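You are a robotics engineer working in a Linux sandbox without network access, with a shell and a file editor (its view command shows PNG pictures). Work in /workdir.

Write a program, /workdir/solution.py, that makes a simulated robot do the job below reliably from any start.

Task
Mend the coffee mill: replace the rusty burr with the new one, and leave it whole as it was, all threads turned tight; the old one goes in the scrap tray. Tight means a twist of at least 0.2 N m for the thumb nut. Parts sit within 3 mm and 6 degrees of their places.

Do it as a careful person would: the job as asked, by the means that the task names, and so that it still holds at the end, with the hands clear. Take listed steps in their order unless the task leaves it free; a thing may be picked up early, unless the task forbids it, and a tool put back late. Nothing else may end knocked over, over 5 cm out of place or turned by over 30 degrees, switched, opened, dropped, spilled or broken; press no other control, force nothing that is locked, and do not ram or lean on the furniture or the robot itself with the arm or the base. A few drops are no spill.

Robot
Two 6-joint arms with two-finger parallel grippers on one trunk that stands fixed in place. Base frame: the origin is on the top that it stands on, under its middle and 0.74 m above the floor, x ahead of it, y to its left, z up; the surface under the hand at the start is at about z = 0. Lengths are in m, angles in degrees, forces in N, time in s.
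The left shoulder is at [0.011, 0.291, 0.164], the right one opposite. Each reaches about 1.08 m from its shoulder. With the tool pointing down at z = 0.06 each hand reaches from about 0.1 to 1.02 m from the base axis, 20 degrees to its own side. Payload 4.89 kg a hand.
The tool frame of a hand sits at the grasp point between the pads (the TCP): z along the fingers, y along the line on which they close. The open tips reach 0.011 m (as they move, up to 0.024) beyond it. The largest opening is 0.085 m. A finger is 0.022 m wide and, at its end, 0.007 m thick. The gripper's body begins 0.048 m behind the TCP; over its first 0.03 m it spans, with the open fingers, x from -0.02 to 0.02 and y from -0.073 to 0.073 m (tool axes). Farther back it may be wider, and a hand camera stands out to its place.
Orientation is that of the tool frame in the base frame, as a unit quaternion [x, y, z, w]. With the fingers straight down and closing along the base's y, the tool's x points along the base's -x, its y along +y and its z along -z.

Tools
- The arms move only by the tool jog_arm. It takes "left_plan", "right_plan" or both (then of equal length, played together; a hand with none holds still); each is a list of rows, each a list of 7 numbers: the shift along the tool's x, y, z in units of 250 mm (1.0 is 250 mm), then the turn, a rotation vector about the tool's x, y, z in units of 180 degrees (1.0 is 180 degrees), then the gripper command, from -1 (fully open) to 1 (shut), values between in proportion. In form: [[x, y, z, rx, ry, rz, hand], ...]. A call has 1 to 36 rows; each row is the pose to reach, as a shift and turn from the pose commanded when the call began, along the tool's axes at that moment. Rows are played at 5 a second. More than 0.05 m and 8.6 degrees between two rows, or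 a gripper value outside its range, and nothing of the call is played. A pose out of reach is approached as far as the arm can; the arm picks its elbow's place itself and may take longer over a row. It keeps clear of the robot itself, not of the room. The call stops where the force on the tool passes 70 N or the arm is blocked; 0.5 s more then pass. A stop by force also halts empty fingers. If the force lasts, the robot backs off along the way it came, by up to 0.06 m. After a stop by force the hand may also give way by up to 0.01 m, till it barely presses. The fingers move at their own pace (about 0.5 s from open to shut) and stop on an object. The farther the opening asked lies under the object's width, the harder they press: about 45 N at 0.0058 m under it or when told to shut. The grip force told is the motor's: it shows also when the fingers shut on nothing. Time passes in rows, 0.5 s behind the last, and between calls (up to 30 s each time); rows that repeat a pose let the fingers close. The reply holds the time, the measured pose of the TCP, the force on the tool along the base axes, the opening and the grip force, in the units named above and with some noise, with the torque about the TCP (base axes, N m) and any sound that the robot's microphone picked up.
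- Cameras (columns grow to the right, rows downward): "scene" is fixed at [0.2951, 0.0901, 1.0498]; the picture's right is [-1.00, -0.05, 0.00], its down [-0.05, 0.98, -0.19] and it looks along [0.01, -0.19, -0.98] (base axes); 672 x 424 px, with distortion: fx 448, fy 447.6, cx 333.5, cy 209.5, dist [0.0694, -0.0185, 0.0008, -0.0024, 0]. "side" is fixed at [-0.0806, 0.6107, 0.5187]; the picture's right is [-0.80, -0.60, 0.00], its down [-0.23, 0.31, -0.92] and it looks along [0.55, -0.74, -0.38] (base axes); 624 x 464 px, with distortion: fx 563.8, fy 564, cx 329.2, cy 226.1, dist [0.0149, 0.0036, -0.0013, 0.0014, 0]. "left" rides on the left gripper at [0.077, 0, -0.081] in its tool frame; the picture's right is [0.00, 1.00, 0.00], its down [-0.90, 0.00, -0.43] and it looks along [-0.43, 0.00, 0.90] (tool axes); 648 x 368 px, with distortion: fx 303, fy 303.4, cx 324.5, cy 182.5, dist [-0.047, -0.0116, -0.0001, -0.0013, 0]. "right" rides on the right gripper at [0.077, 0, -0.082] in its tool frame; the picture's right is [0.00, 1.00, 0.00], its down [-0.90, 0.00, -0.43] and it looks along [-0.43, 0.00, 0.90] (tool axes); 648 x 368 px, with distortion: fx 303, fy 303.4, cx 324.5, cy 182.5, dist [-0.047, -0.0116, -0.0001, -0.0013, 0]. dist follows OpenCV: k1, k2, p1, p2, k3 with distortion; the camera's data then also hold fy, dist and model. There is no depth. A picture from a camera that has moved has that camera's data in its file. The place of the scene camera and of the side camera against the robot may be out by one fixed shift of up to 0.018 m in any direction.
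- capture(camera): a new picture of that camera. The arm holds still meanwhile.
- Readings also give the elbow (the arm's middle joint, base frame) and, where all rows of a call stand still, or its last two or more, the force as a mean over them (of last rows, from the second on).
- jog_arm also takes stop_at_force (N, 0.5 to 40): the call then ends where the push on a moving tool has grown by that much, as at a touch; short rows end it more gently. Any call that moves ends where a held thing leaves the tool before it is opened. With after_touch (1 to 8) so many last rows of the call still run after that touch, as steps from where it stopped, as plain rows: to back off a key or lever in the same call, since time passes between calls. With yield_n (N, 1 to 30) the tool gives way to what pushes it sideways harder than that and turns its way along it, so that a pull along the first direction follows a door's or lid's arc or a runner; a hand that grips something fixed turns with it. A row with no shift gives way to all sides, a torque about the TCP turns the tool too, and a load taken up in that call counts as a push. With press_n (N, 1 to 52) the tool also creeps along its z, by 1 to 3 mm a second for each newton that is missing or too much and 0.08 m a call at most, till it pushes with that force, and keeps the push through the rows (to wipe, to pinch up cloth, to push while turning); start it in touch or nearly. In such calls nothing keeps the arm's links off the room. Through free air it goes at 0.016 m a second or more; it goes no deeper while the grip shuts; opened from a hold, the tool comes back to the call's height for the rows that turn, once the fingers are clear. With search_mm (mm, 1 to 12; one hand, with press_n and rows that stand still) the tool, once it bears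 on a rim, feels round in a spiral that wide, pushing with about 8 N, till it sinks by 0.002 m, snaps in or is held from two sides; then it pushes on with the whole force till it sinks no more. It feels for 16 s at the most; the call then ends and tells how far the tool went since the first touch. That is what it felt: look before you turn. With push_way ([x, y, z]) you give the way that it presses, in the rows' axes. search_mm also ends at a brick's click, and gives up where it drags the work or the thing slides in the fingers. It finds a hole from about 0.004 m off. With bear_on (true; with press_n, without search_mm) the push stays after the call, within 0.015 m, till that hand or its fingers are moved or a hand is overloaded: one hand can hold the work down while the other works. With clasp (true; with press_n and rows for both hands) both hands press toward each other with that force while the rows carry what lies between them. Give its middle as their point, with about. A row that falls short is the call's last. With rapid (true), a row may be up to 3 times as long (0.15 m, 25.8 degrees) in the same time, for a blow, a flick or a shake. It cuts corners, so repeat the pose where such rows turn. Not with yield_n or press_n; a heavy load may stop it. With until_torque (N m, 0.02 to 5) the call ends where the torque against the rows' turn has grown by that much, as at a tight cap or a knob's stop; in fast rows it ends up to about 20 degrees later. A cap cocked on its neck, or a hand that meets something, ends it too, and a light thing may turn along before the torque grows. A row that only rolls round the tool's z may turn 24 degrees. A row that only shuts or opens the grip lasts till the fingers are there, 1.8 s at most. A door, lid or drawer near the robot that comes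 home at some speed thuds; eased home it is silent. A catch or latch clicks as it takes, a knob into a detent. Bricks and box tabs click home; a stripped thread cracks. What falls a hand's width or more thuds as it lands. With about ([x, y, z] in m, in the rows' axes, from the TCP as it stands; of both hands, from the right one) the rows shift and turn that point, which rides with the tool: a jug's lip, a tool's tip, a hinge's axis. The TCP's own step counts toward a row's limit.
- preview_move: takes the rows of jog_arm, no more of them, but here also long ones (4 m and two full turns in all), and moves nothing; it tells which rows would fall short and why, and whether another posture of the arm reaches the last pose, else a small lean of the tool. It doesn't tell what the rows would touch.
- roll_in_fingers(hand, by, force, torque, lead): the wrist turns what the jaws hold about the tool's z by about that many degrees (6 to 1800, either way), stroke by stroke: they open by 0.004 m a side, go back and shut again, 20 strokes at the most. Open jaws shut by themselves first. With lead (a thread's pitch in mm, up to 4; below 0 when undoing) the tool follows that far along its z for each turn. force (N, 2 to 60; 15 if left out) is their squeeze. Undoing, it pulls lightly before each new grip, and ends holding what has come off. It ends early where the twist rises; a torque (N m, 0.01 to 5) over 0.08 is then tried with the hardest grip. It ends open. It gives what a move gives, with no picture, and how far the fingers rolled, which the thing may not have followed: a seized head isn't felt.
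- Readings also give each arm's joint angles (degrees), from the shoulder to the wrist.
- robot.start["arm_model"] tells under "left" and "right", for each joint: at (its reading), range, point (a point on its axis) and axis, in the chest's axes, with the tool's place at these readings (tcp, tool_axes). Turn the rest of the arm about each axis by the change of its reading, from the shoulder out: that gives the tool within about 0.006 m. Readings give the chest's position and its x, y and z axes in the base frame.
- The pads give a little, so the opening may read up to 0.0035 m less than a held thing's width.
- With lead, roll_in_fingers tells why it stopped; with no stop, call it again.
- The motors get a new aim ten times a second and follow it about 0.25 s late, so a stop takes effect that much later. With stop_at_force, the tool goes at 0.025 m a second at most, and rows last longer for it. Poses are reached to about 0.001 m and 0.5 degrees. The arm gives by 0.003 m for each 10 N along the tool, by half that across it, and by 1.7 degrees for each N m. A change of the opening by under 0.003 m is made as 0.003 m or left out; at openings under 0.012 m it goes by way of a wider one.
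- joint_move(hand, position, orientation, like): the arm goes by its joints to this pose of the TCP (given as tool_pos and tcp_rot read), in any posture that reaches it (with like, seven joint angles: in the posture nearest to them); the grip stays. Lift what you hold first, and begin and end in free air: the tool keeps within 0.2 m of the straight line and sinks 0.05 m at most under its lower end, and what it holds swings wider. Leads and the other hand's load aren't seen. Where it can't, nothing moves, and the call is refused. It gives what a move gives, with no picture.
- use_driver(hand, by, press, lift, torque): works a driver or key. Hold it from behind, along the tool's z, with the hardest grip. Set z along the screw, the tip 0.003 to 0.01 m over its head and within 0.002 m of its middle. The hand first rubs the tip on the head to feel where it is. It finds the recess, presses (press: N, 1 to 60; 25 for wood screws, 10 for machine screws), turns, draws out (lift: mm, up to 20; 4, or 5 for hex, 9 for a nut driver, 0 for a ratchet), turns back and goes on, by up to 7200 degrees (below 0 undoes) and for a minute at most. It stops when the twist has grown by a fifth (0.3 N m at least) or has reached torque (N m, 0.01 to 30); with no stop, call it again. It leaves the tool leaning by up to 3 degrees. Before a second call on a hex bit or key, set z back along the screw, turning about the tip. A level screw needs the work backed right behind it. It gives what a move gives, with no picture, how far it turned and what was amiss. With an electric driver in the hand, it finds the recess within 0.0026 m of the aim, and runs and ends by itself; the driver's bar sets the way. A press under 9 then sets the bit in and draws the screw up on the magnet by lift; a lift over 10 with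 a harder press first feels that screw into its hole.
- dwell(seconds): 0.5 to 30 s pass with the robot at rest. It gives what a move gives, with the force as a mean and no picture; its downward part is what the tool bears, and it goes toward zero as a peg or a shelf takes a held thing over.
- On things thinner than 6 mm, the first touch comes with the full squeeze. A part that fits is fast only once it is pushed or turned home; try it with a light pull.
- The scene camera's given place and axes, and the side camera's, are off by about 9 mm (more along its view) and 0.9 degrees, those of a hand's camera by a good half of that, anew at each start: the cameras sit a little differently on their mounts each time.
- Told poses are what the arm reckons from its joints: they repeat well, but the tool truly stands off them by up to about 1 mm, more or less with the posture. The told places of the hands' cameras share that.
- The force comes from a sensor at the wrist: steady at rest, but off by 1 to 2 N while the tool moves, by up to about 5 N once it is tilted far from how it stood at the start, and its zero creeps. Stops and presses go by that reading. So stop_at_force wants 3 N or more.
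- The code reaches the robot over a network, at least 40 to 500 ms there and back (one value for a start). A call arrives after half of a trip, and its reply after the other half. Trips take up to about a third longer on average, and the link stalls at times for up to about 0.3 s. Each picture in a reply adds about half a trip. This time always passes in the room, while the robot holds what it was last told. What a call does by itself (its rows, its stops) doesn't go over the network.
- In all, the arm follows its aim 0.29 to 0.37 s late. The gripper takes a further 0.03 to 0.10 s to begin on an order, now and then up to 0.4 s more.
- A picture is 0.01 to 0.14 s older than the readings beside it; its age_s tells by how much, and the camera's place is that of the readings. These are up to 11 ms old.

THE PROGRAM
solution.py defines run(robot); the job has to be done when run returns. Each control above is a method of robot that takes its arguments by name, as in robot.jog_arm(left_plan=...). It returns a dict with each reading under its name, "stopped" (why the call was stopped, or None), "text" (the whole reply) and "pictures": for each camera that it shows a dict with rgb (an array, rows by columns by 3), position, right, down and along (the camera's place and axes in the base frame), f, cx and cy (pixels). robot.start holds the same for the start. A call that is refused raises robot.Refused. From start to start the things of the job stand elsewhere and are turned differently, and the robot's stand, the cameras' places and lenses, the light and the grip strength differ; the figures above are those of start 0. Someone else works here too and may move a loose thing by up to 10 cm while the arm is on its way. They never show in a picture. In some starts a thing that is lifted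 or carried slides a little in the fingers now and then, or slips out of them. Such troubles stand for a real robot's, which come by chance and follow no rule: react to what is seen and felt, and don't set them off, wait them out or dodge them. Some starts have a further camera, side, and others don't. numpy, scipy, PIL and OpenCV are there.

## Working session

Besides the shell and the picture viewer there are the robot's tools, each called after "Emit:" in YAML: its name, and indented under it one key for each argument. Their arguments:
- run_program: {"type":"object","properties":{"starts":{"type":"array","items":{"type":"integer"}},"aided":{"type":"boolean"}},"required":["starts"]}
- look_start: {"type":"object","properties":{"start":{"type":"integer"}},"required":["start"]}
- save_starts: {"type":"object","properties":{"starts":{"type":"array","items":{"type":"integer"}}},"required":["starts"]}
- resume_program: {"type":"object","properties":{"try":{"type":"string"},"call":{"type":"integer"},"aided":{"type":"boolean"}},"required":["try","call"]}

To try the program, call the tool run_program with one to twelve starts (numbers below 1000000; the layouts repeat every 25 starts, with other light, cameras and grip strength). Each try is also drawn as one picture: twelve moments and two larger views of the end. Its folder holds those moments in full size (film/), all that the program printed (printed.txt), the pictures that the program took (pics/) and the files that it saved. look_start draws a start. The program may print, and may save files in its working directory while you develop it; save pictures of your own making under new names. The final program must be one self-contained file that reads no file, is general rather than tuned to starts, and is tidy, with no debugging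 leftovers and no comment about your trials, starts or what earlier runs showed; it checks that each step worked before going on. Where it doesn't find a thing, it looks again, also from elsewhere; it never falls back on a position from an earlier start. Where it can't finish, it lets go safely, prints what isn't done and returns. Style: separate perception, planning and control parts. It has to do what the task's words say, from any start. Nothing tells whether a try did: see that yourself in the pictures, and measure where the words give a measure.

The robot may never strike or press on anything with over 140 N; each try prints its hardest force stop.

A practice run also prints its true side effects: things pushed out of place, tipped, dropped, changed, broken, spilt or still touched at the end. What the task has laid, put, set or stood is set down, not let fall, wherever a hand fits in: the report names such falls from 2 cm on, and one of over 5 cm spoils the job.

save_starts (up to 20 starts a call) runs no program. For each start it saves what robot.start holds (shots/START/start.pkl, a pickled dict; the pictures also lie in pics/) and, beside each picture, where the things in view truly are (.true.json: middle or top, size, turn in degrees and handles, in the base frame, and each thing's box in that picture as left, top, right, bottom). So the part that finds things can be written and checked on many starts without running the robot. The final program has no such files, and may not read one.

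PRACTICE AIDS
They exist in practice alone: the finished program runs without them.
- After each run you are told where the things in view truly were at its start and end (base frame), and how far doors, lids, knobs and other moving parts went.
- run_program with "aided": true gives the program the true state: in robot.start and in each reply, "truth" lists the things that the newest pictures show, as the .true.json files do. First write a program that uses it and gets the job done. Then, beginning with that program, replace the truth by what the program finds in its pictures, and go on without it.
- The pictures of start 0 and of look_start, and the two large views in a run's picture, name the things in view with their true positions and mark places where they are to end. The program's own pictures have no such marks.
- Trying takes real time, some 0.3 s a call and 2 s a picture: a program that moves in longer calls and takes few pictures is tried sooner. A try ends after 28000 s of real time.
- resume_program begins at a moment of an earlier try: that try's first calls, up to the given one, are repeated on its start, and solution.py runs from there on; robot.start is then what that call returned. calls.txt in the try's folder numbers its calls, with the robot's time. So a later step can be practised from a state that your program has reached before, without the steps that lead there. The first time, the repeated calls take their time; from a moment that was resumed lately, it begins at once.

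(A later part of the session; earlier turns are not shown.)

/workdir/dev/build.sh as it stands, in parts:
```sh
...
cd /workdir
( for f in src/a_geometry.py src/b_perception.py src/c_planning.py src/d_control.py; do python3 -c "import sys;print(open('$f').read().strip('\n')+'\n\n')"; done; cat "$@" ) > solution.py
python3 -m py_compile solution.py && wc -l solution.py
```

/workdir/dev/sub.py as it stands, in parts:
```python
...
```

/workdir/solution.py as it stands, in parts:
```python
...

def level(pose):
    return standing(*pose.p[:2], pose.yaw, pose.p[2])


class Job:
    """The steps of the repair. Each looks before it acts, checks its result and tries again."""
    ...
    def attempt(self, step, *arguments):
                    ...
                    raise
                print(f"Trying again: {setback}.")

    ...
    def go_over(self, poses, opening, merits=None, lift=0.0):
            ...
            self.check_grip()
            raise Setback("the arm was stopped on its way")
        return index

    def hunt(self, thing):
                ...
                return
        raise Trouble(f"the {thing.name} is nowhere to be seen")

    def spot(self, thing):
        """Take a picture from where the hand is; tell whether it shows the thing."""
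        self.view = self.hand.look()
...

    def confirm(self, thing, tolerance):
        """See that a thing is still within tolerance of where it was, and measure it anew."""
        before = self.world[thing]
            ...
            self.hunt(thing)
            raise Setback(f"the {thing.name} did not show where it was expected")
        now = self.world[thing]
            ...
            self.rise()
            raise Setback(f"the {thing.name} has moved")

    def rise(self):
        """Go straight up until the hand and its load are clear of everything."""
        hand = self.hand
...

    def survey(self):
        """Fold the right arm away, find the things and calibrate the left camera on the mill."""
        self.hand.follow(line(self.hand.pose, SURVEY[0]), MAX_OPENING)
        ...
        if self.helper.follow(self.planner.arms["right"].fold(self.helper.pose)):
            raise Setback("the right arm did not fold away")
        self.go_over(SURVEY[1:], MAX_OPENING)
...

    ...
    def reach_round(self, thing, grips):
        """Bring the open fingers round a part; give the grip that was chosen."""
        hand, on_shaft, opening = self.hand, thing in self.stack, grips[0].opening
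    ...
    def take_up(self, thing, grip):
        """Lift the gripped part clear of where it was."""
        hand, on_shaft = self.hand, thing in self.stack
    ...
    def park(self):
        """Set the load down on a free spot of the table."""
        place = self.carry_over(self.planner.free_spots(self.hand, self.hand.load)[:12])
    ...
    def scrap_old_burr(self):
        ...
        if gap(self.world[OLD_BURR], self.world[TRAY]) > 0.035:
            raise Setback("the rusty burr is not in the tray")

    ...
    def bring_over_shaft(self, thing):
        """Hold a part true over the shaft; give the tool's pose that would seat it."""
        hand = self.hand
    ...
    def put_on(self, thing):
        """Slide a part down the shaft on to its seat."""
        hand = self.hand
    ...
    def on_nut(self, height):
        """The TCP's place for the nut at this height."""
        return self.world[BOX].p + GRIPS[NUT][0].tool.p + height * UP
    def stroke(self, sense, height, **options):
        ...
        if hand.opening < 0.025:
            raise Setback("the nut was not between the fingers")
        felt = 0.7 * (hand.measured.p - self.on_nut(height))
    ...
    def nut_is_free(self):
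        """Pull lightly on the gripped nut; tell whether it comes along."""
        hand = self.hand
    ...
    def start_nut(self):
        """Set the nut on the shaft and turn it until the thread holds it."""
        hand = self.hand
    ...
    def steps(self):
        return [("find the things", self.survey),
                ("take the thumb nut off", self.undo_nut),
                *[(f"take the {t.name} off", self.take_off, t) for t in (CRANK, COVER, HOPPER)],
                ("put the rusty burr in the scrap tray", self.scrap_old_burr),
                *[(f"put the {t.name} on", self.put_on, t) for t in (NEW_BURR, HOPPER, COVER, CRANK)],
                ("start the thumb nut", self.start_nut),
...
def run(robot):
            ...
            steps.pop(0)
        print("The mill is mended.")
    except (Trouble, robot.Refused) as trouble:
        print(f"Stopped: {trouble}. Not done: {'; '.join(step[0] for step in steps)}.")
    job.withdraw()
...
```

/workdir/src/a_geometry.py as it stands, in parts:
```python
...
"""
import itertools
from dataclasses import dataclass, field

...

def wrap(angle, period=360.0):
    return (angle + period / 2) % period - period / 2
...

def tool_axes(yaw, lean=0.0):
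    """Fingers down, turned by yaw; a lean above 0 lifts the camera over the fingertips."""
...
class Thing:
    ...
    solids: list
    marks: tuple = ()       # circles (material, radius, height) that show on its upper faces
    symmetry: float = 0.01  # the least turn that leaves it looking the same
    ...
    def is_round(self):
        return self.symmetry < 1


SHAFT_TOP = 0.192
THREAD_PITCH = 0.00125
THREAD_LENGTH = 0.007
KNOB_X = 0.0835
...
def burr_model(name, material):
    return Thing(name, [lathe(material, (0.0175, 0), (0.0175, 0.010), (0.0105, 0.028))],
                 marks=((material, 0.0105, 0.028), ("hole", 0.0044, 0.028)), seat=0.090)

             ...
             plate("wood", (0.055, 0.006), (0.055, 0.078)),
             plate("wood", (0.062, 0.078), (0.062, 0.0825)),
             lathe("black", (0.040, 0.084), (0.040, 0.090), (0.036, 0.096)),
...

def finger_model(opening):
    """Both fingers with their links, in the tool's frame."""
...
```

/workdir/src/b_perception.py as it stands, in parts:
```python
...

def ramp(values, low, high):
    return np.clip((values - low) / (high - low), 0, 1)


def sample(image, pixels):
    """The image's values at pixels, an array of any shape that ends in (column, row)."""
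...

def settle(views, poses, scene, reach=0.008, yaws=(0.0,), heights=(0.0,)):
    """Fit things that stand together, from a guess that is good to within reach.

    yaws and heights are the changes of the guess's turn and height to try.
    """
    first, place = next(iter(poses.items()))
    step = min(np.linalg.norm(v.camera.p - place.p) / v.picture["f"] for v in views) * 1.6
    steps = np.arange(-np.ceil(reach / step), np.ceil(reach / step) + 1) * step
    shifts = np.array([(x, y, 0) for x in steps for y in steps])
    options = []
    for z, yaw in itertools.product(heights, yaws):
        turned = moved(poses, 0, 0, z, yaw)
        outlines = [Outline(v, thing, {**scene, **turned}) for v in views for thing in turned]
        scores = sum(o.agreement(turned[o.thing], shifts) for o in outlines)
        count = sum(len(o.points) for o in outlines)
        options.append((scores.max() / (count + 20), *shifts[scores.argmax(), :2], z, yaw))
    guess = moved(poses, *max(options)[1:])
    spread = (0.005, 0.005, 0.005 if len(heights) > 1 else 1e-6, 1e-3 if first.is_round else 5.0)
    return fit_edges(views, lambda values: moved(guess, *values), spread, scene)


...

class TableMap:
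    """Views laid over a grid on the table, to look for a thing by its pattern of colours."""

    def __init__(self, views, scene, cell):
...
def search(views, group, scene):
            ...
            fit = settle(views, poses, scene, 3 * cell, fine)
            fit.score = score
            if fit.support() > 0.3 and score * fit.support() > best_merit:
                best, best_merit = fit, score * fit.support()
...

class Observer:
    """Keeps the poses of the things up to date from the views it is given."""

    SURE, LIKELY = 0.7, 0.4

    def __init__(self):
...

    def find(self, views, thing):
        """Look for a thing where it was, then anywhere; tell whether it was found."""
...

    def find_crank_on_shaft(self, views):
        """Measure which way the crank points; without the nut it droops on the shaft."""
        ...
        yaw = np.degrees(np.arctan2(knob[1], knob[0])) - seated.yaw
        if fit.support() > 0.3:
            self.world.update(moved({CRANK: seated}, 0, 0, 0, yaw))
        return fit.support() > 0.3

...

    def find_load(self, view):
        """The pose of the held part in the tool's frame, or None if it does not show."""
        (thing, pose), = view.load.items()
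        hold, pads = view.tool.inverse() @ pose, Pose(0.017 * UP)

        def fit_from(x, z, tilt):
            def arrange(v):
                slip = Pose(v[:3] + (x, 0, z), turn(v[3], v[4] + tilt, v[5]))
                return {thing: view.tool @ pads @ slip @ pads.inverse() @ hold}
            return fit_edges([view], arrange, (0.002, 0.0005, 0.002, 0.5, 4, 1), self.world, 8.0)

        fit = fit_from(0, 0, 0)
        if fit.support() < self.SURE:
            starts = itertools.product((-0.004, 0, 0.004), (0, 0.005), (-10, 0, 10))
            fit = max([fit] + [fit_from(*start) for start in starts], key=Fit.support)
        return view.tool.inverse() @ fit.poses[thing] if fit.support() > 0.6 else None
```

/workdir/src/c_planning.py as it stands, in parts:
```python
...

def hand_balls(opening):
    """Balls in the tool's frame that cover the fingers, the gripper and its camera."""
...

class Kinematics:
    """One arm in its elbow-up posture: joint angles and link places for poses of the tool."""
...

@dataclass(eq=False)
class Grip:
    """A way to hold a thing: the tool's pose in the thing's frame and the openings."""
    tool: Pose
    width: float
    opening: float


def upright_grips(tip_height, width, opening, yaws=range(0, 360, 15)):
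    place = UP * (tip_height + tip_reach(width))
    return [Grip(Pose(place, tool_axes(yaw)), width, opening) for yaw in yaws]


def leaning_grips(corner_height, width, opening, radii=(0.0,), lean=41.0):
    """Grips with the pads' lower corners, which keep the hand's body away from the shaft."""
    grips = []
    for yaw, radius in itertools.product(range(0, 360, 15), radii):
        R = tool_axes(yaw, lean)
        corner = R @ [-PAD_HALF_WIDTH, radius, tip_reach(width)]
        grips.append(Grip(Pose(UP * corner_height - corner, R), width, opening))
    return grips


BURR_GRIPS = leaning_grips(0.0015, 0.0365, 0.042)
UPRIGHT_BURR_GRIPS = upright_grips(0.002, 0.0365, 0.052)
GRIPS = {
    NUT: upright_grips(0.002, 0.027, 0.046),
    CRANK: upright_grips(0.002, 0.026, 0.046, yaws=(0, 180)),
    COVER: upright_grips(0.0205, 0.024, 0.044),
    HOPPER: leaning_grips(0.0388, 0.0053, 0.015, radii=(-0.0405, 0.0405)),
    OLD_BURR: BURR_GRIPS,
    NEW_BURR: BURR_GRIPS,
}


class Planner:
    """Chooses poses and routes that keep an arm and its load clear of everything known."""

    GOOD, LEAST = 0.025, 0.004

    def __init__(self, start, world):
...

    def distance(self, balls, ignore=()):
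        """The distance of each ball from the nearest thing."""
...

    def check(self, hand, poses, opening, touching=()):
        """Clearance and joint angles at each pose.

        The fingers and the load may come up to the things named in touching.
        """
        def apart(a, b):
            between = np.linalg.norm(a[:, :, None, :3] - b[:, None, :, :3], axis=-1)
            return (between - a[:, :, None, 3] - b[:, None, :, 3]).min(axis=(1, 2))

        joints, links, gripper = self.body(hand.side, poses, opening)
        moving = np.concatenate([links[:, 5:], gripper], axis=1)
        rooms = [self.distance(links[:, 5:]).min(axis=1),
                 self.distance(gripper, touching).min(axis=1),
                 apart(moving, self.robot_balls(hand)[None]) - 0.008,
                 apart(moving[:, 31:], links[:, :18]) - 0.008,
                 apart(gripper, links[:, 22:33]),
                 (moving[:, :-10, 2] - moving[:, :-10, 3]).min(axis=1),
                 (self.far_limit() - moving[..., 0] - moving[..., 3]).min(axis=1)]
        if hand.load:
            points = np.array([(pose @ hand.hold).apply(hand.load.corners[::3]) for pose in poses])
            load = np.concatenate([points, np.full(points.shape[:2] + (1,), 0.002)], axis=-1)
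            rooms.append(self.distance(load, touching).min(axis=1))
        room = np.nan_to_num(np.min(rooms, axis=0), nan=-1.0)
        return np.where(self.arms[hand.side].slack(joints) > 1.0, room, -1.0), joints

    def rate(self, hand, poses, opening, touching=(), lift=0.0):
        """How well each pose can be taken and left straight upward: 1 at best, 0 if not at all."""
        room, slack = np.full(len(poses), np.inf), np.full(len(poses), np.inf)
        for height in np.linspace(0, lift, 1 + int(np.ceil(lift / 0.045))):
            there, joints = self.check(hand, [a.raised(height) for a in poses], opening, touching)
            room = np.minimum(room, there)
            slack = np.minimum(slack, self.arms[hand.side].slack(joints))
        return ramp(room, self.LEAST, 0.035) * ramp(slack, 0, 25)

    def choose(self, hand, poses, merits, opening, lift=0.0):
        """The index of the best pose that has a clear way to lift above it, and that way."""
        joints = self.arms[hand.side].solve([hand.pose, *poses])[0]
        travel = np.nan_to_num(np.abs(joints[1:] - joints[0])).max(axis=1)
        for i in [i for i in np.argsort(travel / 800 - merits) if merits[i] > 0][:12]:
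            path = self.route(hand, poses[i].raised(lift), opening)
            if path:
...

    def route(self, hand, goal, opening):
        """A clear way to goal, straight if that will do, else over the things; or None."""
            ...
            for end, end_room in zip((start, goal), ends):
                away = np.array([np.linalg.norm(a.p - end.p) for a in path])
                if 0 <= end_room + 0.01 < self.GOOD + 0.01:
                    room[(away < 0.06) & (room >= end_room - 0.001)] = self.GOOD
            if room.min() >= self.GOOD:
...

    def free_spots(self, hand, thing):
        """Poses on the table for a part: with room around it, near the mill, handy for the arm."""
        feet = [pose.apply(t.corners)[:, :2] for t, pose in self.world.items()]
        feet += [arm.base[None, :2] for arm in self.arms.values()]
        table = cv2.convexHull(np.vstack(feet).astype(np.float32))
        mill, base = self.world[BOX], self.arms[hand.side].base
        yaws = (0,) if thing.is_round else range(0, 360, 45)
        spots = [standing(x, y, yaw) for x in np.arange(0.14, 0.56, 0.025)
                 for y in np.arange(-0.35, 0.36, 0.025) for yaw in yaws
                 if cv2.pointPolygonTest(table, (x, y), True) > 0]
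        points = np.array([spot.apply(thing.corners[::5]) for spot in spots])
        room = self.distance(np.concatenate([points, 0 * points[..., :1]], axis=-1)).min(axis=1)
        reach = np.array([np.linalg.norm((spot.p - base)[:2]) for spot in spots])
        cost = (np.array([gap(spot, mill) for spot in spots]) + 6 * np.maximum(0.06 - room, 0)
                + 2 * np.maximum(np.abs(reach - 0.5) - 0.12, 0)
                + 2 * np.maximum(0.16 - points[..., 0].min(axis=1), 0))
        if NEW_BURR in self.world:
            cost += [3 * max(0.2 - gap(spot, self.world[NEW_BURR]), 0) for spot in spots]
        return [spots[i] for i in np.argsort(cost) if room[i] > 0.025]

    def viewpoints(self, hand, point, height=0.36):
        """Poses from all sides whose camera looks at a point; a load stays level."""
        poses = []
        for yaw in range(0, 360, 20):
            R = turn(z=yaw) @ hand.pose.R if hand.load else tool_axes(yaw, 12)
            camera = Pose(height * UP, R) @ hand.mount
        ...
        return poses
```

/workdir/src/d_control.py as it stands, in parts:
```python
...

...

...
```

```bash
cd /workdir && cp -r src src_v1 && python3 - <<'EOF'
exec(open('dev/sub.py').read())
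sub('a',
('from dataclasses import dataclass, field','from dataclasses import dataclass, field, replace'),
('''def tool_axes(yaw, lean=0.0):''','''def level(pose):
    return standing(*pose.p[:2], pose.yaw, pose.p[2])


def tool_axes(yaw, lean=0.0):'''),
('''def wrap(angle''','''def ramp(values, low, high):
    return np.clip((values - low) / (high - low), 0, 1)


def wrap(angle'''),
('''        return self.symmetry < 1
''','''        return self.symmetry < 1

    def resting(self, R, point=(0.0, 0.0, 0.0)):
        """Its pose on the table when its axes are R and this point of it is over the origin."""
        return Pose((*(-R @ point)[:2], -(self.corners @ R[2]).min()), R)
'''),
('''    return Thing(name, [lathe(material, (0.0175, 0), (0.0175, 0.010), (0.0105, 0.028))],
                 marks=((material, 0.0105, 0.028), ("hole", 0.0044, 0.028)), seat=0.090)''',
'''    return Thing(name, [lathe(material, (0.016, 0), (0.0178, 0.009), (0.0105, 0.028))],
                 marks=((material, 0.0105, 0.028), ("hole", 0.0044, 0.028), ("hole", 0.0044, -0.0002)),
                 seat=0.090)'''),
('that show on its upper faces','that show on its level faces'),
('''def finger_model''','''def finger_model'''),
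)
sub('b',
('''def ramp(values, low, high):
    return np.clip((values - low) / (high - low), 0, 1)


''',''),
('            fit.score = score\n',''),
('''def settle(views, poses, scene, reach=0.008, yaws=(0.0,), heights=(0.0,)):
    """Fit things that stand together, from a guess that is good to within reach.

    yaws and heights are the changes of the guess's turn and height to try.
    """
    first, place = next(iter(poses.items()))
    step = min(np.linalg.norm(v.camera.p - place.p) / v.picture["f"] for v in views) * 1.6
    steps = np.arange(-np.ceil(reach / step), np.ceil(reach / step) + 1) * step
    shifts = np.array([(x, y, 0) for x in steps for y in steps])
    options = []
    for z, yaw in itertools.product(heights, yaws):
        turned = moved(poses, 0, 0, z, yaw)
        outlines = [Outline(v, thing, {**scene, **turned}) for v in views for thing in turned]
        scores = sum(o.agreement(turned[o.thing], shifts) for o in outlines)
        count = sum(len(o.points) for o in outlines)
        options.append((scores.max() / (count + 20), *shifts[scores.argmax(), :2], z, yaw))
    guess = moved(poses, *max(options)[1:])
    spread = (0.005, 0.005, 0.005 if len(heights) > 1 else 1e-6, 1e-3 if first.is_round else 5.0)
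    return fit_edges(views, lambda values: moved(guess, *values), spread, scene)
''','''def rank_guesses(views, guesses, scene, reach):
    """Shift each guess (poses of things) by up to reach to where it fits best; the best first."""
    place = next(iter(guesses[0].values()))
    step = min(np.linalg.norm(v.camera.p - place.p) / v.picture["f"] for v in views) * 1.6
    steps = np.arange(-np.ceil(reach / step), np.ceil(reach / step) + 1) * step
    shifts = np.array([(x, y, 0) for x in steps for y in steps])
    options = []
    for poses in guesses:
        outlines = [Outline(v, thing, {**scene, **poses}) for v in views for thing in poses]
        scores = sum(o.agreement(poses[o.thing], shifts) for o in outlines)
        count = sum(len(o.points) for o in outlines)
        options.append((scores.max() / (count + 20), moved(poses, *shifts[scores.argmax()])))
    return [poses for _, poses in sorted(options, key=lambda option: -option[0])]


def settle(views, poses, scene, reach=0.008, yaws=(0.0,), heights=(0.0,)):
    """Fit things that stand together, from a guess that is good to within reach.

    yaws and heights are the changes of the guess's turn and height to try.
    """
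    guesses = [moved(poses, 0, 0, z, yaw) for z in heights for yaw in yaws]
    guess = rank_guesses(views, guesses, scene, reach)[0]
    spread = (0.005, 0.005, 0.005 if len(heights) > 1 else 1e-6,
              1e-3 if next(iter(poses)).is_round else 5.0)
    return fit_edges(views, lambda values: moved(guess, *values), spread, scene)
'''),
('''

class TableMap:''','''
# What a part looks like however it lies: a patch of one shade round a point of it, with
# a radius that the patch fills and one that it does not reach.
PATCHES = {NUT: ("brass", (0, 0, 0.010), 0.009, 0.021),
           CRANK: ("wood", (KNOB_X, 0, 0.022), 0.009, 0.024),
           COVER: ("brass", (0, 0, 0.012), 0.025, 0.054),
           HOPPER: ("black", (0, 0, 0.032), 0.032, 0.058),
           OLD_BURR: ("rust", (0, 0, 0.015), 0.012, 0.026),
           NEW_BURR: ("grey", (0, 0, 0.019), 0.008, 0.025)}


class TableMap:'''),
('''class Observer:
    """Keeps the poses of the things up to date from the views it is given."""

    SURE, LIKELY = 0.7, 0.4
''','''def fit_fallen(views, thing, scene, place, reach):
    """Fit a part that lies any way up within reach of a place on a level surface."""
    middle = Pose(PATCHES[thing][1])
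    if thing.is_round:
        turns = [turn(z=yaw) @ turn(y=tilt) for tilt in np.linspace(0, 180, 9)
                 for yaw in (range(0, 360, 20) if 0 < tilt < 180 else (0,))]
    else:
        turns = [turn(z=yaw) @ turn(x=roll) for roll in (0, -95, 95) for yaw in range(0, 360, 5)]
    guesses = [{thing: place @ thing.resting(R, middle.p)} for R in turns]

    def refine(pose):
        def arrange(v):
            return {thing: (pose @ middle @ Pose(R=turn(*v[3:])) @ middle.inverse()).shifted(v[:3])}
        spread = (0.005, 0.005, 0.005, 10, 10, 1e-3 if thing.is_round else 5)
        return fit_edges(views, arrange, spread, scene, 6.0)

    def merit(fit):
        afloat = fit.poses[thing].apply(thing.corners)[:, 2].min() - place.p[2]
        return fit.support() - 10 * abs(afloat)

    best = max((refine(guess[thing]) for guess in rank_guesses(views, guesses, scene, reach)[:8]),
               key=merit)
    return refine(best.poses[thing])


class Observer:
    """Keeps the poses of the things up to date from the views it is given."""

    SURE, FAIR, LIKELY = 0.7, 0.58, 0.45
'''),
)
s=open('src/b_perception.py').read()
a=s.index('    def find(self, views, thing):'); b=s.index('    def find_crank_on_shaft')
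s=s[:a]+'''    def find(self, views, thing, least=LIKELY):
        """Look for an upright thing where it was, then anywhere; tell whether it was found."""
        company = self.company(thing)
        lead = company[0]
        before = {t: self.world.get(t, Pose(t.seat * UP * (t is not lead))) for t in company}
        rigid = {t: pose for t, pose in before.items() if t is lead or t is not CRANK}
        fit = settle(views, rigid, self.around(views, rigid)) if lead in self.world else None
        if not fit or fit.support() < self.SURE:
            group = {t: before[lead].inverse() @ pose for t, pose in rigid.items()}
            other = search(views, group, self.around(views, company))
            if other and (not fit or other.support() > fit.support() + 0.15):
                fit = other
        if not fit or fit.support() < least:
            return False
        yaw = wrap(fit.poses[lead].yaw - before[lead].yaw, lead.symmetry)
        self.world.update(moved(before, *(fit.poses[lead].p - before[lead].p), yaw))
        return thing is not CRANK or lead is CRANK or self.find_crank_on_shaft(views)

    def refresh(self, view, but=()):
        """Follow whatever else stands in plain view."""
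        for thing, pose in list(self.world.items()):
            if thing not in but and thing not in self.stack and pose.tilt < 1:
                top = pose.apply(thing.corners * [1, 1, 0] + thing.corners.mean(axis=0) * UP)
                if view.sees(top, self.around([view], [TRAY, *self.company(thing)])).mean() > 0.8:
                    self.find([view], thing, self.FAIR)

    def find_fallen(self, views, thing):
        """Look for a part that lies any way up on the table or the box; tell whether it was found."""
        shade, _, inner, outer = PATCHES[thing]
        scene = self.around(views, [thing, TRAY])
        pattern = [(shade, True, band(0, inner, 0.7 * outer)),
                   (shade, False, band(outer, outer + 0.008, 0.7 * outer))]
        patches = TableMap(views, scene, 0.003).candidates(pattern, (0,), 3)
        places = [(place, 0.5 * outer) for score, place in patches if score > 0.15]
        if all(view.frames(self.world[BOX].raised(BOX_TOP).p, 60) for view in views):
            places.append((self.world[BOX].raised(BOX_TOP + 0.004), 0.06))
        for place, reach in places:
            fit = fit_fallen(views, thing, scene, place, reach)
            if fit.support() > self.FAIR:
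                pose = fit.poses[thing]
                stands = pose.tilt < 8 and pose.p[2] < 0.0025
                self.world[thing] = standing(*pose.p[:2], pose.yaw) if stands else pose
                return True
        return False

    def find_on_shaft(self, views, thing):
        """Tell whether a dropped part has fallen on to the shaft, and note it there."""
        if not self.find(views, BOX):
            return False
        seated = self.world[BOX].raised(thing.seat + THREAD_LENGTH * (thing is NUT))
        if thing is CRANK:
            found = self.find_crank_on_shaft(views, 0.5)
        else:
            fit = settle(views, {thing: seated}, self.around(views, [thing]), 0.002)
            found = fit.support() > self.LIKELY and gap(fit.poses[thing], seated) < 0.003
            if found:
                self.world[thing] = seated
        if found:
            self.stack.append(thing)
        return found

'''+s[b:]
s=s.replace('def find_crank_on_shaft(self, views):','def find_crank_on_shaft(self, views, least=0.35):').replace('''        if fit.support() > 0.3:
            self.world.update(moved({CRANK: seated}, 0, 0, 0, yaw))
        return fit.support() > 0.3''','''        if fit.support() > least:
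            self.world.update(moved({CRANK: seated}, 0, 0, 0, yaw))
        return fit.support() > least''')
a=s.index('    def find_load(')
s=s[:a]+'''    def find_load(self, view):
        """The pose of the held part in the tool's frame, or None if it does not show well."""
        (thing, pose), = view.load.items()
        hold, pads = view.tool.inverse() @ pose, Pose(0.017 * UP)
        sag = 4.0 if thing in (CRANK, COVER, HOPPER) else 0.7

        def fit_from(x, z):
            def arrange(v):
                slip = Pose(v[:3] + (x, 0, z), turn(*v[3:]))
                return {thing: view.tool @ pads @ slip @ pads.inverse() @ hold}
            return fit_edges([view], arrange, (0.002, 0.0005, 0.001, 0.5, sag, 1), self.world, 8.0)

        fit = fit_from(0, 0)
        if fit.support() < self.FAIR:
            starts = itertools.product((-0.004, 0, 0.004), (0, 0.004))
            fit = max((fit_from(*start) for start in starts), key=Fit.support)
        return view.tool.inverse() @ fit.poses[thing] if fit.support() > self.FAIR else None
'''
open('src/b_perception.py','w').write(s)
sub('a',('SHAFT_TOP = 0.192','BOX_TOP = 0.0825\nSHAFT_TOP = 0.192'),('(0.062, 0.0825)','(0.062, BOX_TOP)'))

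s=open('src/c_planning.py').read()
a=s.index('def hand_balls'); b=s.index('class Kinematics')
s=s[:a]+'''def gripper_balls(opening):
    """Balls in the tool's frame that cover the gripper and its camera, but for the fingers."""
    balls = [(0, 0, -0.072, 0.026), (0, 0, -0.110, 0.042), (0, 0, -0.145, 0.042),
             (0.085, 0, -0.095, 0.032), (0.06, 0, -0.13, 0.025)]
    for s in (-1, 1):
        balls += [(0, s * (opening / 2 + 0.020), tip_reach(opening) - 0.052, 0.018),
                  (0, s * 0.028, -0.070, 0.024), (0, s * 0.055, -0.068, 0.020)]
    return np.array(balls)


def finger_balls(opening):
    finger = [(x, 0.004, back, 0.0048) for x in (-0.007, 0.007) for back in (0.004, 0.013)]
    return np.array([(x, s * (opening / 2 + y), tip_reach(opening) - back, radius) for s in (-1, 1)
                     for x, y, back, radius in finger + [(0, 0.007, 0.028, 0.013)]])


'''+s[b:]
a=s.index('@dataclass(eq=False)\nclass Grip'); b=s.index('    def distance(self, balls')
s=s[:a]+'''@dataclass(eq=False)
class Grip:
    """A way to hold a part: the tool's pose in the part's frame, and the fingers' openings."""
    tool: Pose
    width: float
    opening: float
    rest: Pose = field(default_factory=Pose)    # how the part lies when it is set down


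def pinches(height, width, opening, leans=range(-75, 76, 10), yaws=range(0, 360, 15), frame=Pose()):
    """Grips across the z axis of a frame on the part, with pads that come down to height."""
    grips = []
    for yaw, lean in itertools.product(yaws, leans):
        R = tool_axes(yaw, lean)
        pad = R @ [0, 0, tip_reach(width) - 0.005]
        below_pad = PAD_HALF_WIDTH * abs(R[2, 0]) + 0.005 * abs(R[2, 2])
        grips.append(Grip(frame @ Pose(UP * (height + below_pad) - pad, R), width, opening))
    return grips


def corner_grips(height, width, opening, radii=(0.0,), leans=(41.0,)):
    """Leaning grips with the pads' lower corners; they keep the hand's body away from the shaft."""
    grips = []
    for yaw, radius, lean in itertools.product(range(0, 360, 15), radii, leans):
        R = tool_axes(yaw, lean)
        corner = R @ [-np.sign(lean) * PAD_HALF_WIDTH, radius, tip_reach(width)]
        grips.append(Grip(Pose(UP * height - corner, R), width, opening))
    return grips


def drum_grips(width, height):
    """Three kinds of grip on a short cylinder: from its top, from its foot, and by its ends."""
    return [pinches(0.002, width, width + 0.02),
            pinches(0.002 - height, width, width + 0.02, frame=UPSIDE_DOWN),
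            pinches(-0.007, height, height + 0.02, range(0, 360, 15), (0, 180),
                    Pose(UP * height / 2, turn(x=90)))]


UPSIDE_DOWN = Pose(R=turn(y=180))
KNOB = Pose((KNOB_X, 0, 0))
RIM = (-0.0405, 0.0405)

# The proper grips, with which a part comes off the shaft and goes on to it.
GRIPS = {NUT: pinches(0.002, 0.027, 0.046, (0,)),
         CRANK: pinches(0.002, 0.026, 0.046, (0,), (0, 180)),
         COVER: pinches(0.0205, 0.024, 0.044, (0,)),
         HOPPER: corner_grips(0.0388, 0.0053, 0.015, RIM),
         OLD_BURR: corner_grips(0.0015, 0.0365, 0.042),
         NEW_BURR: corner_grips(0.0015, 0.0365, 0.042)}
KNOB_GRIPS = pinches(0.017, 0.027, 0.05, (0,), frame=KNOB)
# Kinds of grip for a part that has fallen over or stands where no proper grip reaches it.
MAKESHIFT_GRIPS = {
    NUT: drum_grips(0.027, 0.022),
    CRANK: [pinches(0.002, 0.026, 0.046, range(-30, 31, 15), (0, 180)),
            pinches(0.014, 0.026, 0.046, yaws=(60, 90, 120, 240, 270, 300), frame=KNOB)],
    COVER: [pinches(0.0205, 0.024, 0.044, range(-30, 31, 15)),
            pinches(-0.0065, 0.074, MAX_OPENING, frame=UPSIDE_DOWN)],
    HOPPER: [corner_grips(0.0388, 0.0053, 0.015, RIM, (-41, -28, 28, 41)),
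             pinches(-0.025, 0.057, 0.08, frame=UPSIDE_DOWN)],
    OLD_BURR: drum_grips(0.0365, 0.028),
    NEW_BURR: drum_grips(0.0365, 0.028)}


def ways_to_rest(thing, pose, grip):
    """How a part may be set down from a grip: its axes, and how much is gained by that."""
    ways = [(pose.R, 0.03), (np.eye(3), 1.0)]
    if pose.tilt > 120:
        halfway = 30.0 if thing is COVER else 90.0
        ways += [(turn(*(s * halfway * grip.tool.R[:, 1])), 0.5) for s in (-1, 1)]
    for R, gain in ways:
        camera_up, _, fingers_up = np.degrees(np.arcsin(np.clip((R @ grip.tool.R)[2], -1, 1)))
        yield R, gain * ramp(fingers_up, -5, -50) * ramp(camera_up, -50, -10)


class Planner:
    """Chooses poses and routes that keep an arm and its load clear of everything known."""

    GOOD, LEAST = 0.025, 0.004
    HOVER = 0.06

    def __init__(self, start, world, hands):
        self.world, self.hands = world, hands
        self.arms = {hand.side: Kinematics(start, hand.side) for hand in hands}
        self.bad_spots = []

    def body(self, side, poses, opening):
        """Per pose: the joint angles and the balls of the links, the gripper and the fingers."""
        p, R = np.array([a.p for a in poses]), np.array([a.R for a in poses])

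        def placed(balls):
            result = np.repeat(balls[None], len(poses), axis=0)
            result[..., :3] = balls[:, :3] @ R.transpose(0, 2, 1) + p[:, None]
            return result

        return (*self.arms[side].solve(poses), placed(gripper_balls(opening)),
                placed(finger_balls(opening)))

    def robot_balls(self, hand):
        """The mast and the other arm."""
        other = next(h for h in self.hands if h is not hand)
        parts = self.body(other.side, [other.pose], other.opening)[1:]
        balls = np.vstack([MAST] + [part[0] for part in parts])
        return balls[np.isfinite(balls).all(axis=1)]

'''+s[b:]
a=s.index('    def check(self'); b=s.index('    def route(self')
s=s[:a]+'''    def check(self, hand, poses, opening, touching=()):
        """Clearance and joint angles at each pose.

        Naming things in touching means close work: the hand and its load may come up to
        those things and to the table, and the fingers need little room elsewhere.
        """
        def apart(a, b):
            between = np.linalg.norm(a[:, :, None, :3] - b[:, None, :, :3], axis=-1)
            return (between - a[:, :, None, 3] - b[:, None, :, 3]).min(axis=(1, 2))

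        def over_table(balls):
            return (balls[..., 2] - balls[..., 3]).min(axis=1)

        joints, links, gripper, tips = self.body(hand.side, poses, opening)
        moving = np.concatenate([links[:, 5:], gripper], axis=1)
        if hand.load:
            points = np.array([(pose @ hand.hold).apply(hand.load.corners[::3]) for pose in poses])
            tips = np.concatenate([tips, np.insert(points, 3, 0.001, axis=-1)], axis=1)
        robot = self.robot_balls(hand)[None]
        rooms = [self.distance(links[:, 5:]).min(axis=1),
                 self.distance(gripper, touching).min(axis=1),
                 self.distance(tips, touching).min(axis=1) * (4 if touching else 1),
                 np.sign(over_table(tips) + 0.0015) if touching else over_table(tips),
                 over_table(moving),
                 apart(np.concatenate([moving, tips[:, ::5]], axis=1), robot) - 0.008,
                 apart(moving[:, 31:], links[:, :18]) - 0.008,
                 apart(gripper, links[:, 22:33]),
                 (self.far_limit() - moving[..., 0] - moving[..., 3]).min(axis=1)]
        room = np.nan_to_num(np.min(rooms, axis=0), nan=-1.0)
        return np.where(self.arms[hand.side].slack(joints) > 1.0, room, -1.0), joints

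    def rate(self, hand, poses, opening, touching=(), lift=0.0):
        """How well each pose can be taken and left straight upward: 1 at best, 0 if not at all."""
        room, slack = np.full(len(poses), np.inf), np.full(len(poses), np.inf)
        for height in np.linspace(0, lift, 1 + int(np.ceil(lift / 0.061))):
            there, joints = self.check(hand, [a.raised(height) for a in poses], opening, touching)
            room = np.minimum(room, there)
            slack = np.minimum(slack, self.arms[hand.side].slack(joints))
        return ramp(room, self.LEAST, 0.035) * ramp(slack, 0, 25)

    def choose(self, hand, poses, merits, opening):
        """The index of the best pose that has a clear way to it, and that way."""
        joints = self.arms[hand.side].solve([hand.pose, *poses])[0]
        travel = np.nan_to_num(np.abs(joints[1:] - joints[0])).max(axis=1)
        merits = merits * (1 - travel / 800)
        for _ in range(10):
            best = int(np.argmax(merits))
            if merits[best] <= 0:
                break
            path = self.route(hand, poses[best], opening)
            if path:
                return best, path
            alike = np.nan_to_num(np.abs(joints[1:] - joints[best + 1])).max(axis=1) < 25
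            merits = merits * np.where(alike, 0.3, 1.0)
            merits[best] = 0
        raise NoWay(f"the {hand.side} arm has no clear way")

'''+s[b:]
s=s.replace('''                away = np.array([np.linalg.norm(a.p - end.p) for a in path])
                if 0 <= end_room + 0.01 < self.GOOD + 0.01:
                    room[(away < 0.06) & (room >= end_room - 0.001)] = self.GOOD''','''                near = [np.linalg.norm(a.p - end.p) < 0.06 or gap(a, end) < 0.01 for a in path]
                if -0.01 < end_room < self.GOOD:
                    room[near & (room >= end_room - 0.001)] = self.GOOD''')
a=s.index('    def free_spots(')
s=s[:a]+'''    def free_spots(self, hand, thing):
        """Poses on the table for a part, best first: roomy, near the mill and within easy reach."""
        feet = [pose.apply(t.corners)[:, :2] for t, pose in self.world.items()]
        feet += [arm.base[None, :2] for arm in self.arms.values()]
        table = cv2.convexHull(np.vstack(feet).astype(np.float32))
        mill, base = self.world[BOX], self.arms[hand.side].base
        yaws = (0,) if thing.is_round else range(0, 360, 45)
        spots = [standing(x, y, yaw) for x in np.arange(0.14, 0.57, 0.03)
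                 for y in np.arange(-0.36, 0.37, 0.03) for yaw in yaws
                 if cv2.pointPolygonTest(table, (x, y), True) > 0
                 and all(gap(standing(x, y), bad) > 0.1 for bad in self.bad_spots)]

        def room_at(points, ignore):
            return self.distance(np.insert(points, 3, 0.0, axis=-1), ignore).min(axis=1)

        points = np.array([spot.apply(thing.corners[::5]) for spot in spots])
        room = room_at(points, [thing])
        on_mill = [t for t, pose in self.world.items() if gap(pose, mill) < 0.01]
        tracks = np.array([np.linspace(mill.p, spot.p, 8) for spot in spots])
        reach = np.array([np.linalg.norm((spot.p - base)[:2]) for spot in spots])
        cost = (np.array([gap(spot, mill) for spot in spots]) + 6 * np.maximum(0.06 - room, 0)
                + 0.1 * ramp(room_at(tracks, [thing, *on_mill]), 0.05, 0.0)
                + 4 * np.maximum(np.abs(reach - 0.48) - 0.12, 0)
                + 2 * np.maximum(0.16 - points[..., 0].min(axis=1), 0))
        if NEW_BURR in self.world and NEW_BURR not in (thing, *on_mill):
            cost += [3 * max(0.2 - gap(spot, self.world[NEW_BURR]), 0) for spot in spots]
        return [spots[i] for i in np.argsort(cost) if room[i] > 0.02]

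    def parking(self, hand, thing, grip):
        """Poses in which a part can be set down from a grip, and their merits."""
        spots = self.free_spots(hand, thing)[:30 if thing.is_round else 200]
        if not spots:
            raise NoWay(f"there is no room for the {thing.name}")
        turns = range(0, 360, 20) if thing.is_round else (-grip.rest.yaw,)
        places = [spot @ standing(0, 0, yaw) @ grip.rest for spot in spots for yaw in turns]
        poses = [place @ grip.tool for place in places]
        liking = np.linspace(1.0, 0.7, len(spots))
        if grip not in GRIPS[thing]:
            liking *= [0.05 + self.rate_grips(hand, thing, spot).max() for spot in spots]
        merits = self.rate(hand, poses, grip.opening, [thing], self.HOVER)
        return places, merits * np.repeat(liking, len(turns))

    def rate_grips(self, hand, thing, pose, grips=None):
        """How well each grip, by default each proper one, lifts a part clear from this pose."""
        grips = grips or GRIPS[thing]
        on_shaft = gap(pose, self.world[BOX]) < 0.005
        lift = max(SHAFT_TOP + 0.022 - pose.p[2], 0.05) if on_shaft else self.HOVER
        touching = [thing] + [t for t, place in self.world.items()
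                              if gap(place, pose) < (0.06 if t is TRAY else 0.005)]
        return self.rate(hand, [pose @ g.tool for g in grips], grips[0].opening, touching, lift)

    def makeshift_grip(self, hand, thing):
        """The grip that best brings a part toward standing within easy reach; or None."""
        pose, options = self.world[thing], []
        for grips in MAKESHIFT_GRIPS[thing]:
            grips = [grip for grip in grips if (pose.R @ grip.tool.R)[2, 2] < -0.2]
            for grip, merit in zip(grips, self.rate_grips(hand, thing, pose, grips) if grips else ()):
                merit *= 1 - abs((pose.R @ grip.tool.R)[2, 1])
                options += [(merit * gain, grip, R) for R, gain in ways_to_rest(thing, pose, grip)
                            if merit * gain > 0]
        options.sort(key=lambda option: -option[0])
        for _, grip, R in options[:6] + options[6::max(1, len(options) // 10)]:
            grip = replace(grip, rest=thing.resting(R))
            hover = pose @ grip.tool @ Pose(-self.HOVER * UP)
            if self.route(hand, hover, grip.opening) and self.parking(hand, thing, grip)[1].any():
                return grip
        return None

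    def viewpoints(self, hand, point, heights, eyes, sought):
        """Poses whose camera has a clear view of a point from beside the eyes, and their merits."""
        poses = []
        for height, yaw in itertools.product(heights, range(0, 360, 20)):
            R = turn(z=yaw) @ hand.pose.R if hand.load else tool_axes(yaw)
            camera = Pose(height * UP, R) @ hand.mount
            aim = camera.p + camera.R[:, 2] * (point[2] - camera.p[2]) / camera.R[2, 2]
            poses.append(Pose(height * UP + point - aim, R))
        places = np.array([(pose @ hand.mount).p for pose in poses])
        merits = self.rate(hand, poses, hand.opening if hand.load else MAX_OPENING)
        merits *= ramp(places[:, 2], 0.7, 0.2)
        for eye in eyes:
            merits *= ramp(np.linalg.norm(unit(places - point) - unit(eye - point), axis=1), 0, 0.65)
        for thing, pose in self.world.items():
            back = pose.inverse()
            for solid in thing.solids if thing not in sought else ():
                entry = solid.entry(back.apply(point + 0.03 * UP), back.apply(places), 0.0)
                merits *= np.where(entry > 1, 1.0, 0.3)
        return poses, merits
'''
open('src/c_planning.py','w').write(s)

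sub('d',
('''        self.hold = None
''','''        self.hold = None
        self.dropped = None
'''),
('''        else:
            self.pose = aim
        return stopped
''','''        else:
            self.pose = aim
        if self.load and self.opening < 0.5 * self.grip.width:
            self.dropped, self.load = self.load, None
            raise Setback(f"the {self.dropped.name} slipped from the fingers")
        return stopped
'''))
EOF
cat > src/e_job.py <<'EOF'
# ======================================================================================
# The job
# ======================================================================================

SURVEY = (Pose((0.36, 0.15, 0.40), tool_axes(0, 12)), Pose((0.29, -0.20, 0.38), tool_axes(0, 15)))
SEARCH_POINTS = ((0.30, -0.10), (0.25, -0.35), (0.25, 0.20), (0.48, -0.35), (0.50, 0.10),
                 (0.10, -0.10), (0.40, 0.42))
# The tool's yaw, lean, height and set-back for the views that calibrate the camera.
MILL_VIEWS = ((40, 0, 0.26, 0.02), (-20, 20, 0.30, -0.03), (-80, 0, 0.24, 0), (-140, 0, 0.25, 0.02))


class Worker:
    """Finding, taking and setting down things. Each skill looks first and checks its result."""

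    TRIES = 8
    HOVER = Planner.HOVER

    def __init__(self, robot):
        self.observer = Observer()
        self.world, self.stack = self.observer.world, self.observer.stack
        self.hand, self.idle_hand = Hand(robot, "left"), Hand(robot, "right")
        self.planner = Planner(robot.start, self.world, [self.hand, self.idle_hand])
        self.view = None
        self.missing = None

    def attempt(self, step, *arguments):
        """Do a step; after a setback find out how things stand and do it again."""
        for tries_left in reversed(range(self.TRIES)):
            try:
                self.take_stock()
                return step(*arguments)
            except Setback as setback:
                if not tries_left:
                    raise
                print(f"Trying again: {setback}.")

    def take_stock(self):
        """Find the thing that was dropped or was not where it should have been."""
        hand = self.hand
        if hand.dropped:
            thing, hand.dropped = hand.dropped, None
            self.missing = thing
            self.world[thing] = standing(*(hand.pose @ hand.hold).p[:2])
            hand.set_opening(hand.grip.opening)
            self.rise()
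            if gap(self.world[thing], self.world[BOX]) < 0.03:
                views = list(self.look_round(BOX, self.world[BOX].p + thing.seat * UP, (0.26, 0.3)))
                if views and self.observer.find_on_shaft(views, thing):
                    self.missing = None
        if self.missing:
            self.rise()
            self.hunt(self.missing)
            self.missing = None

    def lose(self, thing, what_happened):
        self.missing = thing
        raise Setback(f"the {thing.name} {what_happened}")

    # ---- moving and looking ----------------------------------------------------------

    def go_to_best(self, poses, opening, merits=None):
        """Go to the best of the poses; give its index."""
        hand = self.hand
        if merits is None:
            merits = self.planner.rate(hand, poses, opening)
        index, path = self.planner.choose(hand, poses, merits, opening)
        if hand.follow(path, None if hand.load else opening):
            raise Setback("the arm was stopped on its way")
        return index

    def rise(self):
        """Go straight up until the hand and its load are clear of everything."""
        hand = self.hand
        poses = [hand.pose.raised(height) for height in np.arange(0, 0.16, 0.01)]
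        room = self.planner.check(hand, poses, hand.opening)[0]
        clear = int(np.argmax(np.minimum(room, 0.015)))
        if clear:
            hand.slide(poses[clear], force=15)

    def look_round(self, thing, point, heights):
        """Views of a point from up to three sides."""
        hand, eyes = self.hand, []
        for _ in range(3):
            poses, merits = self.planner.viewpoints(hand, point, heights, eyes,
                                                    self.observer.company(thing))
            try:
                self.go_to_best(poses, hand.opening if hand.load else MAX_OPENING, merits)
            except NoWay:
                return
            self.view = hand.look()
            eyes.append(self.view.camera.p)
            self.observer.refresh(self.view, but=self.observer.company(thing))
            yield self.view

    def hunt(self, thing):
        """Look for a thing from several sides, first where it was last seen, then all over."""
        lead = self.observer.company(thing)[0]
        far, near = (0.36,), (0.14, 0.22, 0.3, 0.36)

        def shows(point, heights):
            views = self.look_round(thing, np.array([*point[:2], 0.02]), heights)
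            if lead not in GRIPS:
                return any(self.observer.find([view], thing) for view in views)
            views = list(views)
            return len(views) > 1 and self.observer.find_fallen(views, thing)

        places = [(point, far) for point in SEARCH_POINTS]
        if lead in self.world:
            places.insert(0, (self.world[lead].p, near if lead in GRIPS else far))
        for point, heights in places:
            if shows(point, heights):
                seen_closely = heights is near and gap(self.world[lead], Pose(point)) < 0.05
                if lead not in GRIPS or seen_closely or shows(self.world[lead].p, near):
                    return
        raise Trouble(f"the {thing.name} is nowhere to be seen")

    def spot(self, thing, least=Observer.LIKELY):
        """Take a picture from where the hand is; tell whether it shows the thing."""
        self.view = self.hand.look()
        self.observer.refresh(self.view, but=self.observer.company(thing))
        return self.observer.find([self.view], thing, least)

    def confirm(self, thing, tolerance):
        """See that a thing is still within tolerance of where it was, and measure it anew."""
        before = self.world[thing]
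        if not self.spot(thing):
            self.lose(thing, "did not show where it was expected")
        now = self.world[thing]
        if gap(before, now) > tolerance or abs(wrap(before.yaw - now.yaw)) > 15:
            self.rise()
            raise Setback(f"the {thing.name} has moved")

    # ---- taking and setting down -----------------------------------------------------

    def stands_on_table(self, thing):
        return thing in self.world and self.world[thing].tilt < 1 and self.world[thing].p[2] < 0.01

    def grip_pose(self, thing, grip):
        return (level(self.world[thing]) if thing in self.stack else self.world[thing]) @ grip.tool

    def way_out(self, thing, grip):
        """The shift that takes the open fingers off a part."""
        if thing in self.stack:
            return UP * {NUT: 0.045, CRANK: 0.045, COVER: 0.06}.get(thing, 0.125)
        return self.HOVER * (UP if grip in GRIPS[thing] else -self.grip_pose(thing, grip).R[:, 2])

    def reach_round(self, thing, grips, merits=None):
        """Bring the open fingers round a part; give the grip that was chosen."""
        hand = self.hand
        upright = thing in self.stack or self.stands_on_table(thing)
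        if merits is None:
            merits = self.planner.rate_grips(hand, thing, level(self.world[thing]), grips)
        hovers = [self.grip_pose(thing, g).shifted(self.way_out(thing, g)) for g in grips]
        grip = grips[self.go_to_best(hovers, grips[0].opening, merits)]
        if upright:
            self.confirm(thing, 0.012)
        goal = self.grip_pose(thing, grip)
        hover = goal.shifted(self.way_out(thing, grip))
        if gap(hover, hand.pose) > 0.002 or not thing.is_round:
            hand.slide(hover)
        if hand.slide(goal, 0.005, force=6, rest=2) and hand.pose.p[2] > goal.p[2] + 0.0015:
            hand.slide(hover, 0.01)
            self.lose(thing, "could not be reached: the fingers met something")
        if upright:
            self.confirm(thing, 0.005)
            miss = self.grip_pose(thing, grip).p - self.view.tool.p
            if np.linalg.norm(miss) > 0.001:
                hand.slide(hand.pose.shifted(0.8 * miss))
        return grip

    def pick(self, thing, grips, merits=None):
        hand = self.hand
        grip = self.reach_round(thing, grips, merits)
        hand.set_opening(0.0)
        if abs(hand.opening - grip.width) > 0.0025:
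            hand.set_opening(grip.opening)
            hand.slide(hand.pose.shifted(self.way_out(thing, grip)), 0.005, force=15)
            self.lose(thing, "did not sit between the fingers as it should")
        self.take_up(thing, grip)

    def take_up(self, thing, grip):
        """Lift the gripped part clear of where it was."""
        hand = self.hand
        away = (self.way_out(thing, grip) + self.HOVER * UP) / 2
        pose = self.grip_pose(thing, grip) @ grip.tool.inverse()
        del self.world[thing]
        hand.load, hand.grip, hand.hold = thing, grip, hand.measured.inverse() @ pose
        hand.hold.p[1] = grip.tool.inverse().p[1]
        if thing in self.stack:
            self.stack.remove(thing)
            self.lift_off_shaft()
        else:
            hand.slide(hand.pose.shifted(away), 0.015)

    def lift_off_shaft(self):
        hand = self.hand
        for _ in range(5):
            rest = SHAFT_TOP + 0.004 - (hand.pose @ hand.hold).p[2]
            if rest <= 0 or not hand.slide(hand.pose.raised(rest), 0.005, force=10):
                hand.slide(hand.pose.raised(0.018), 0.015)
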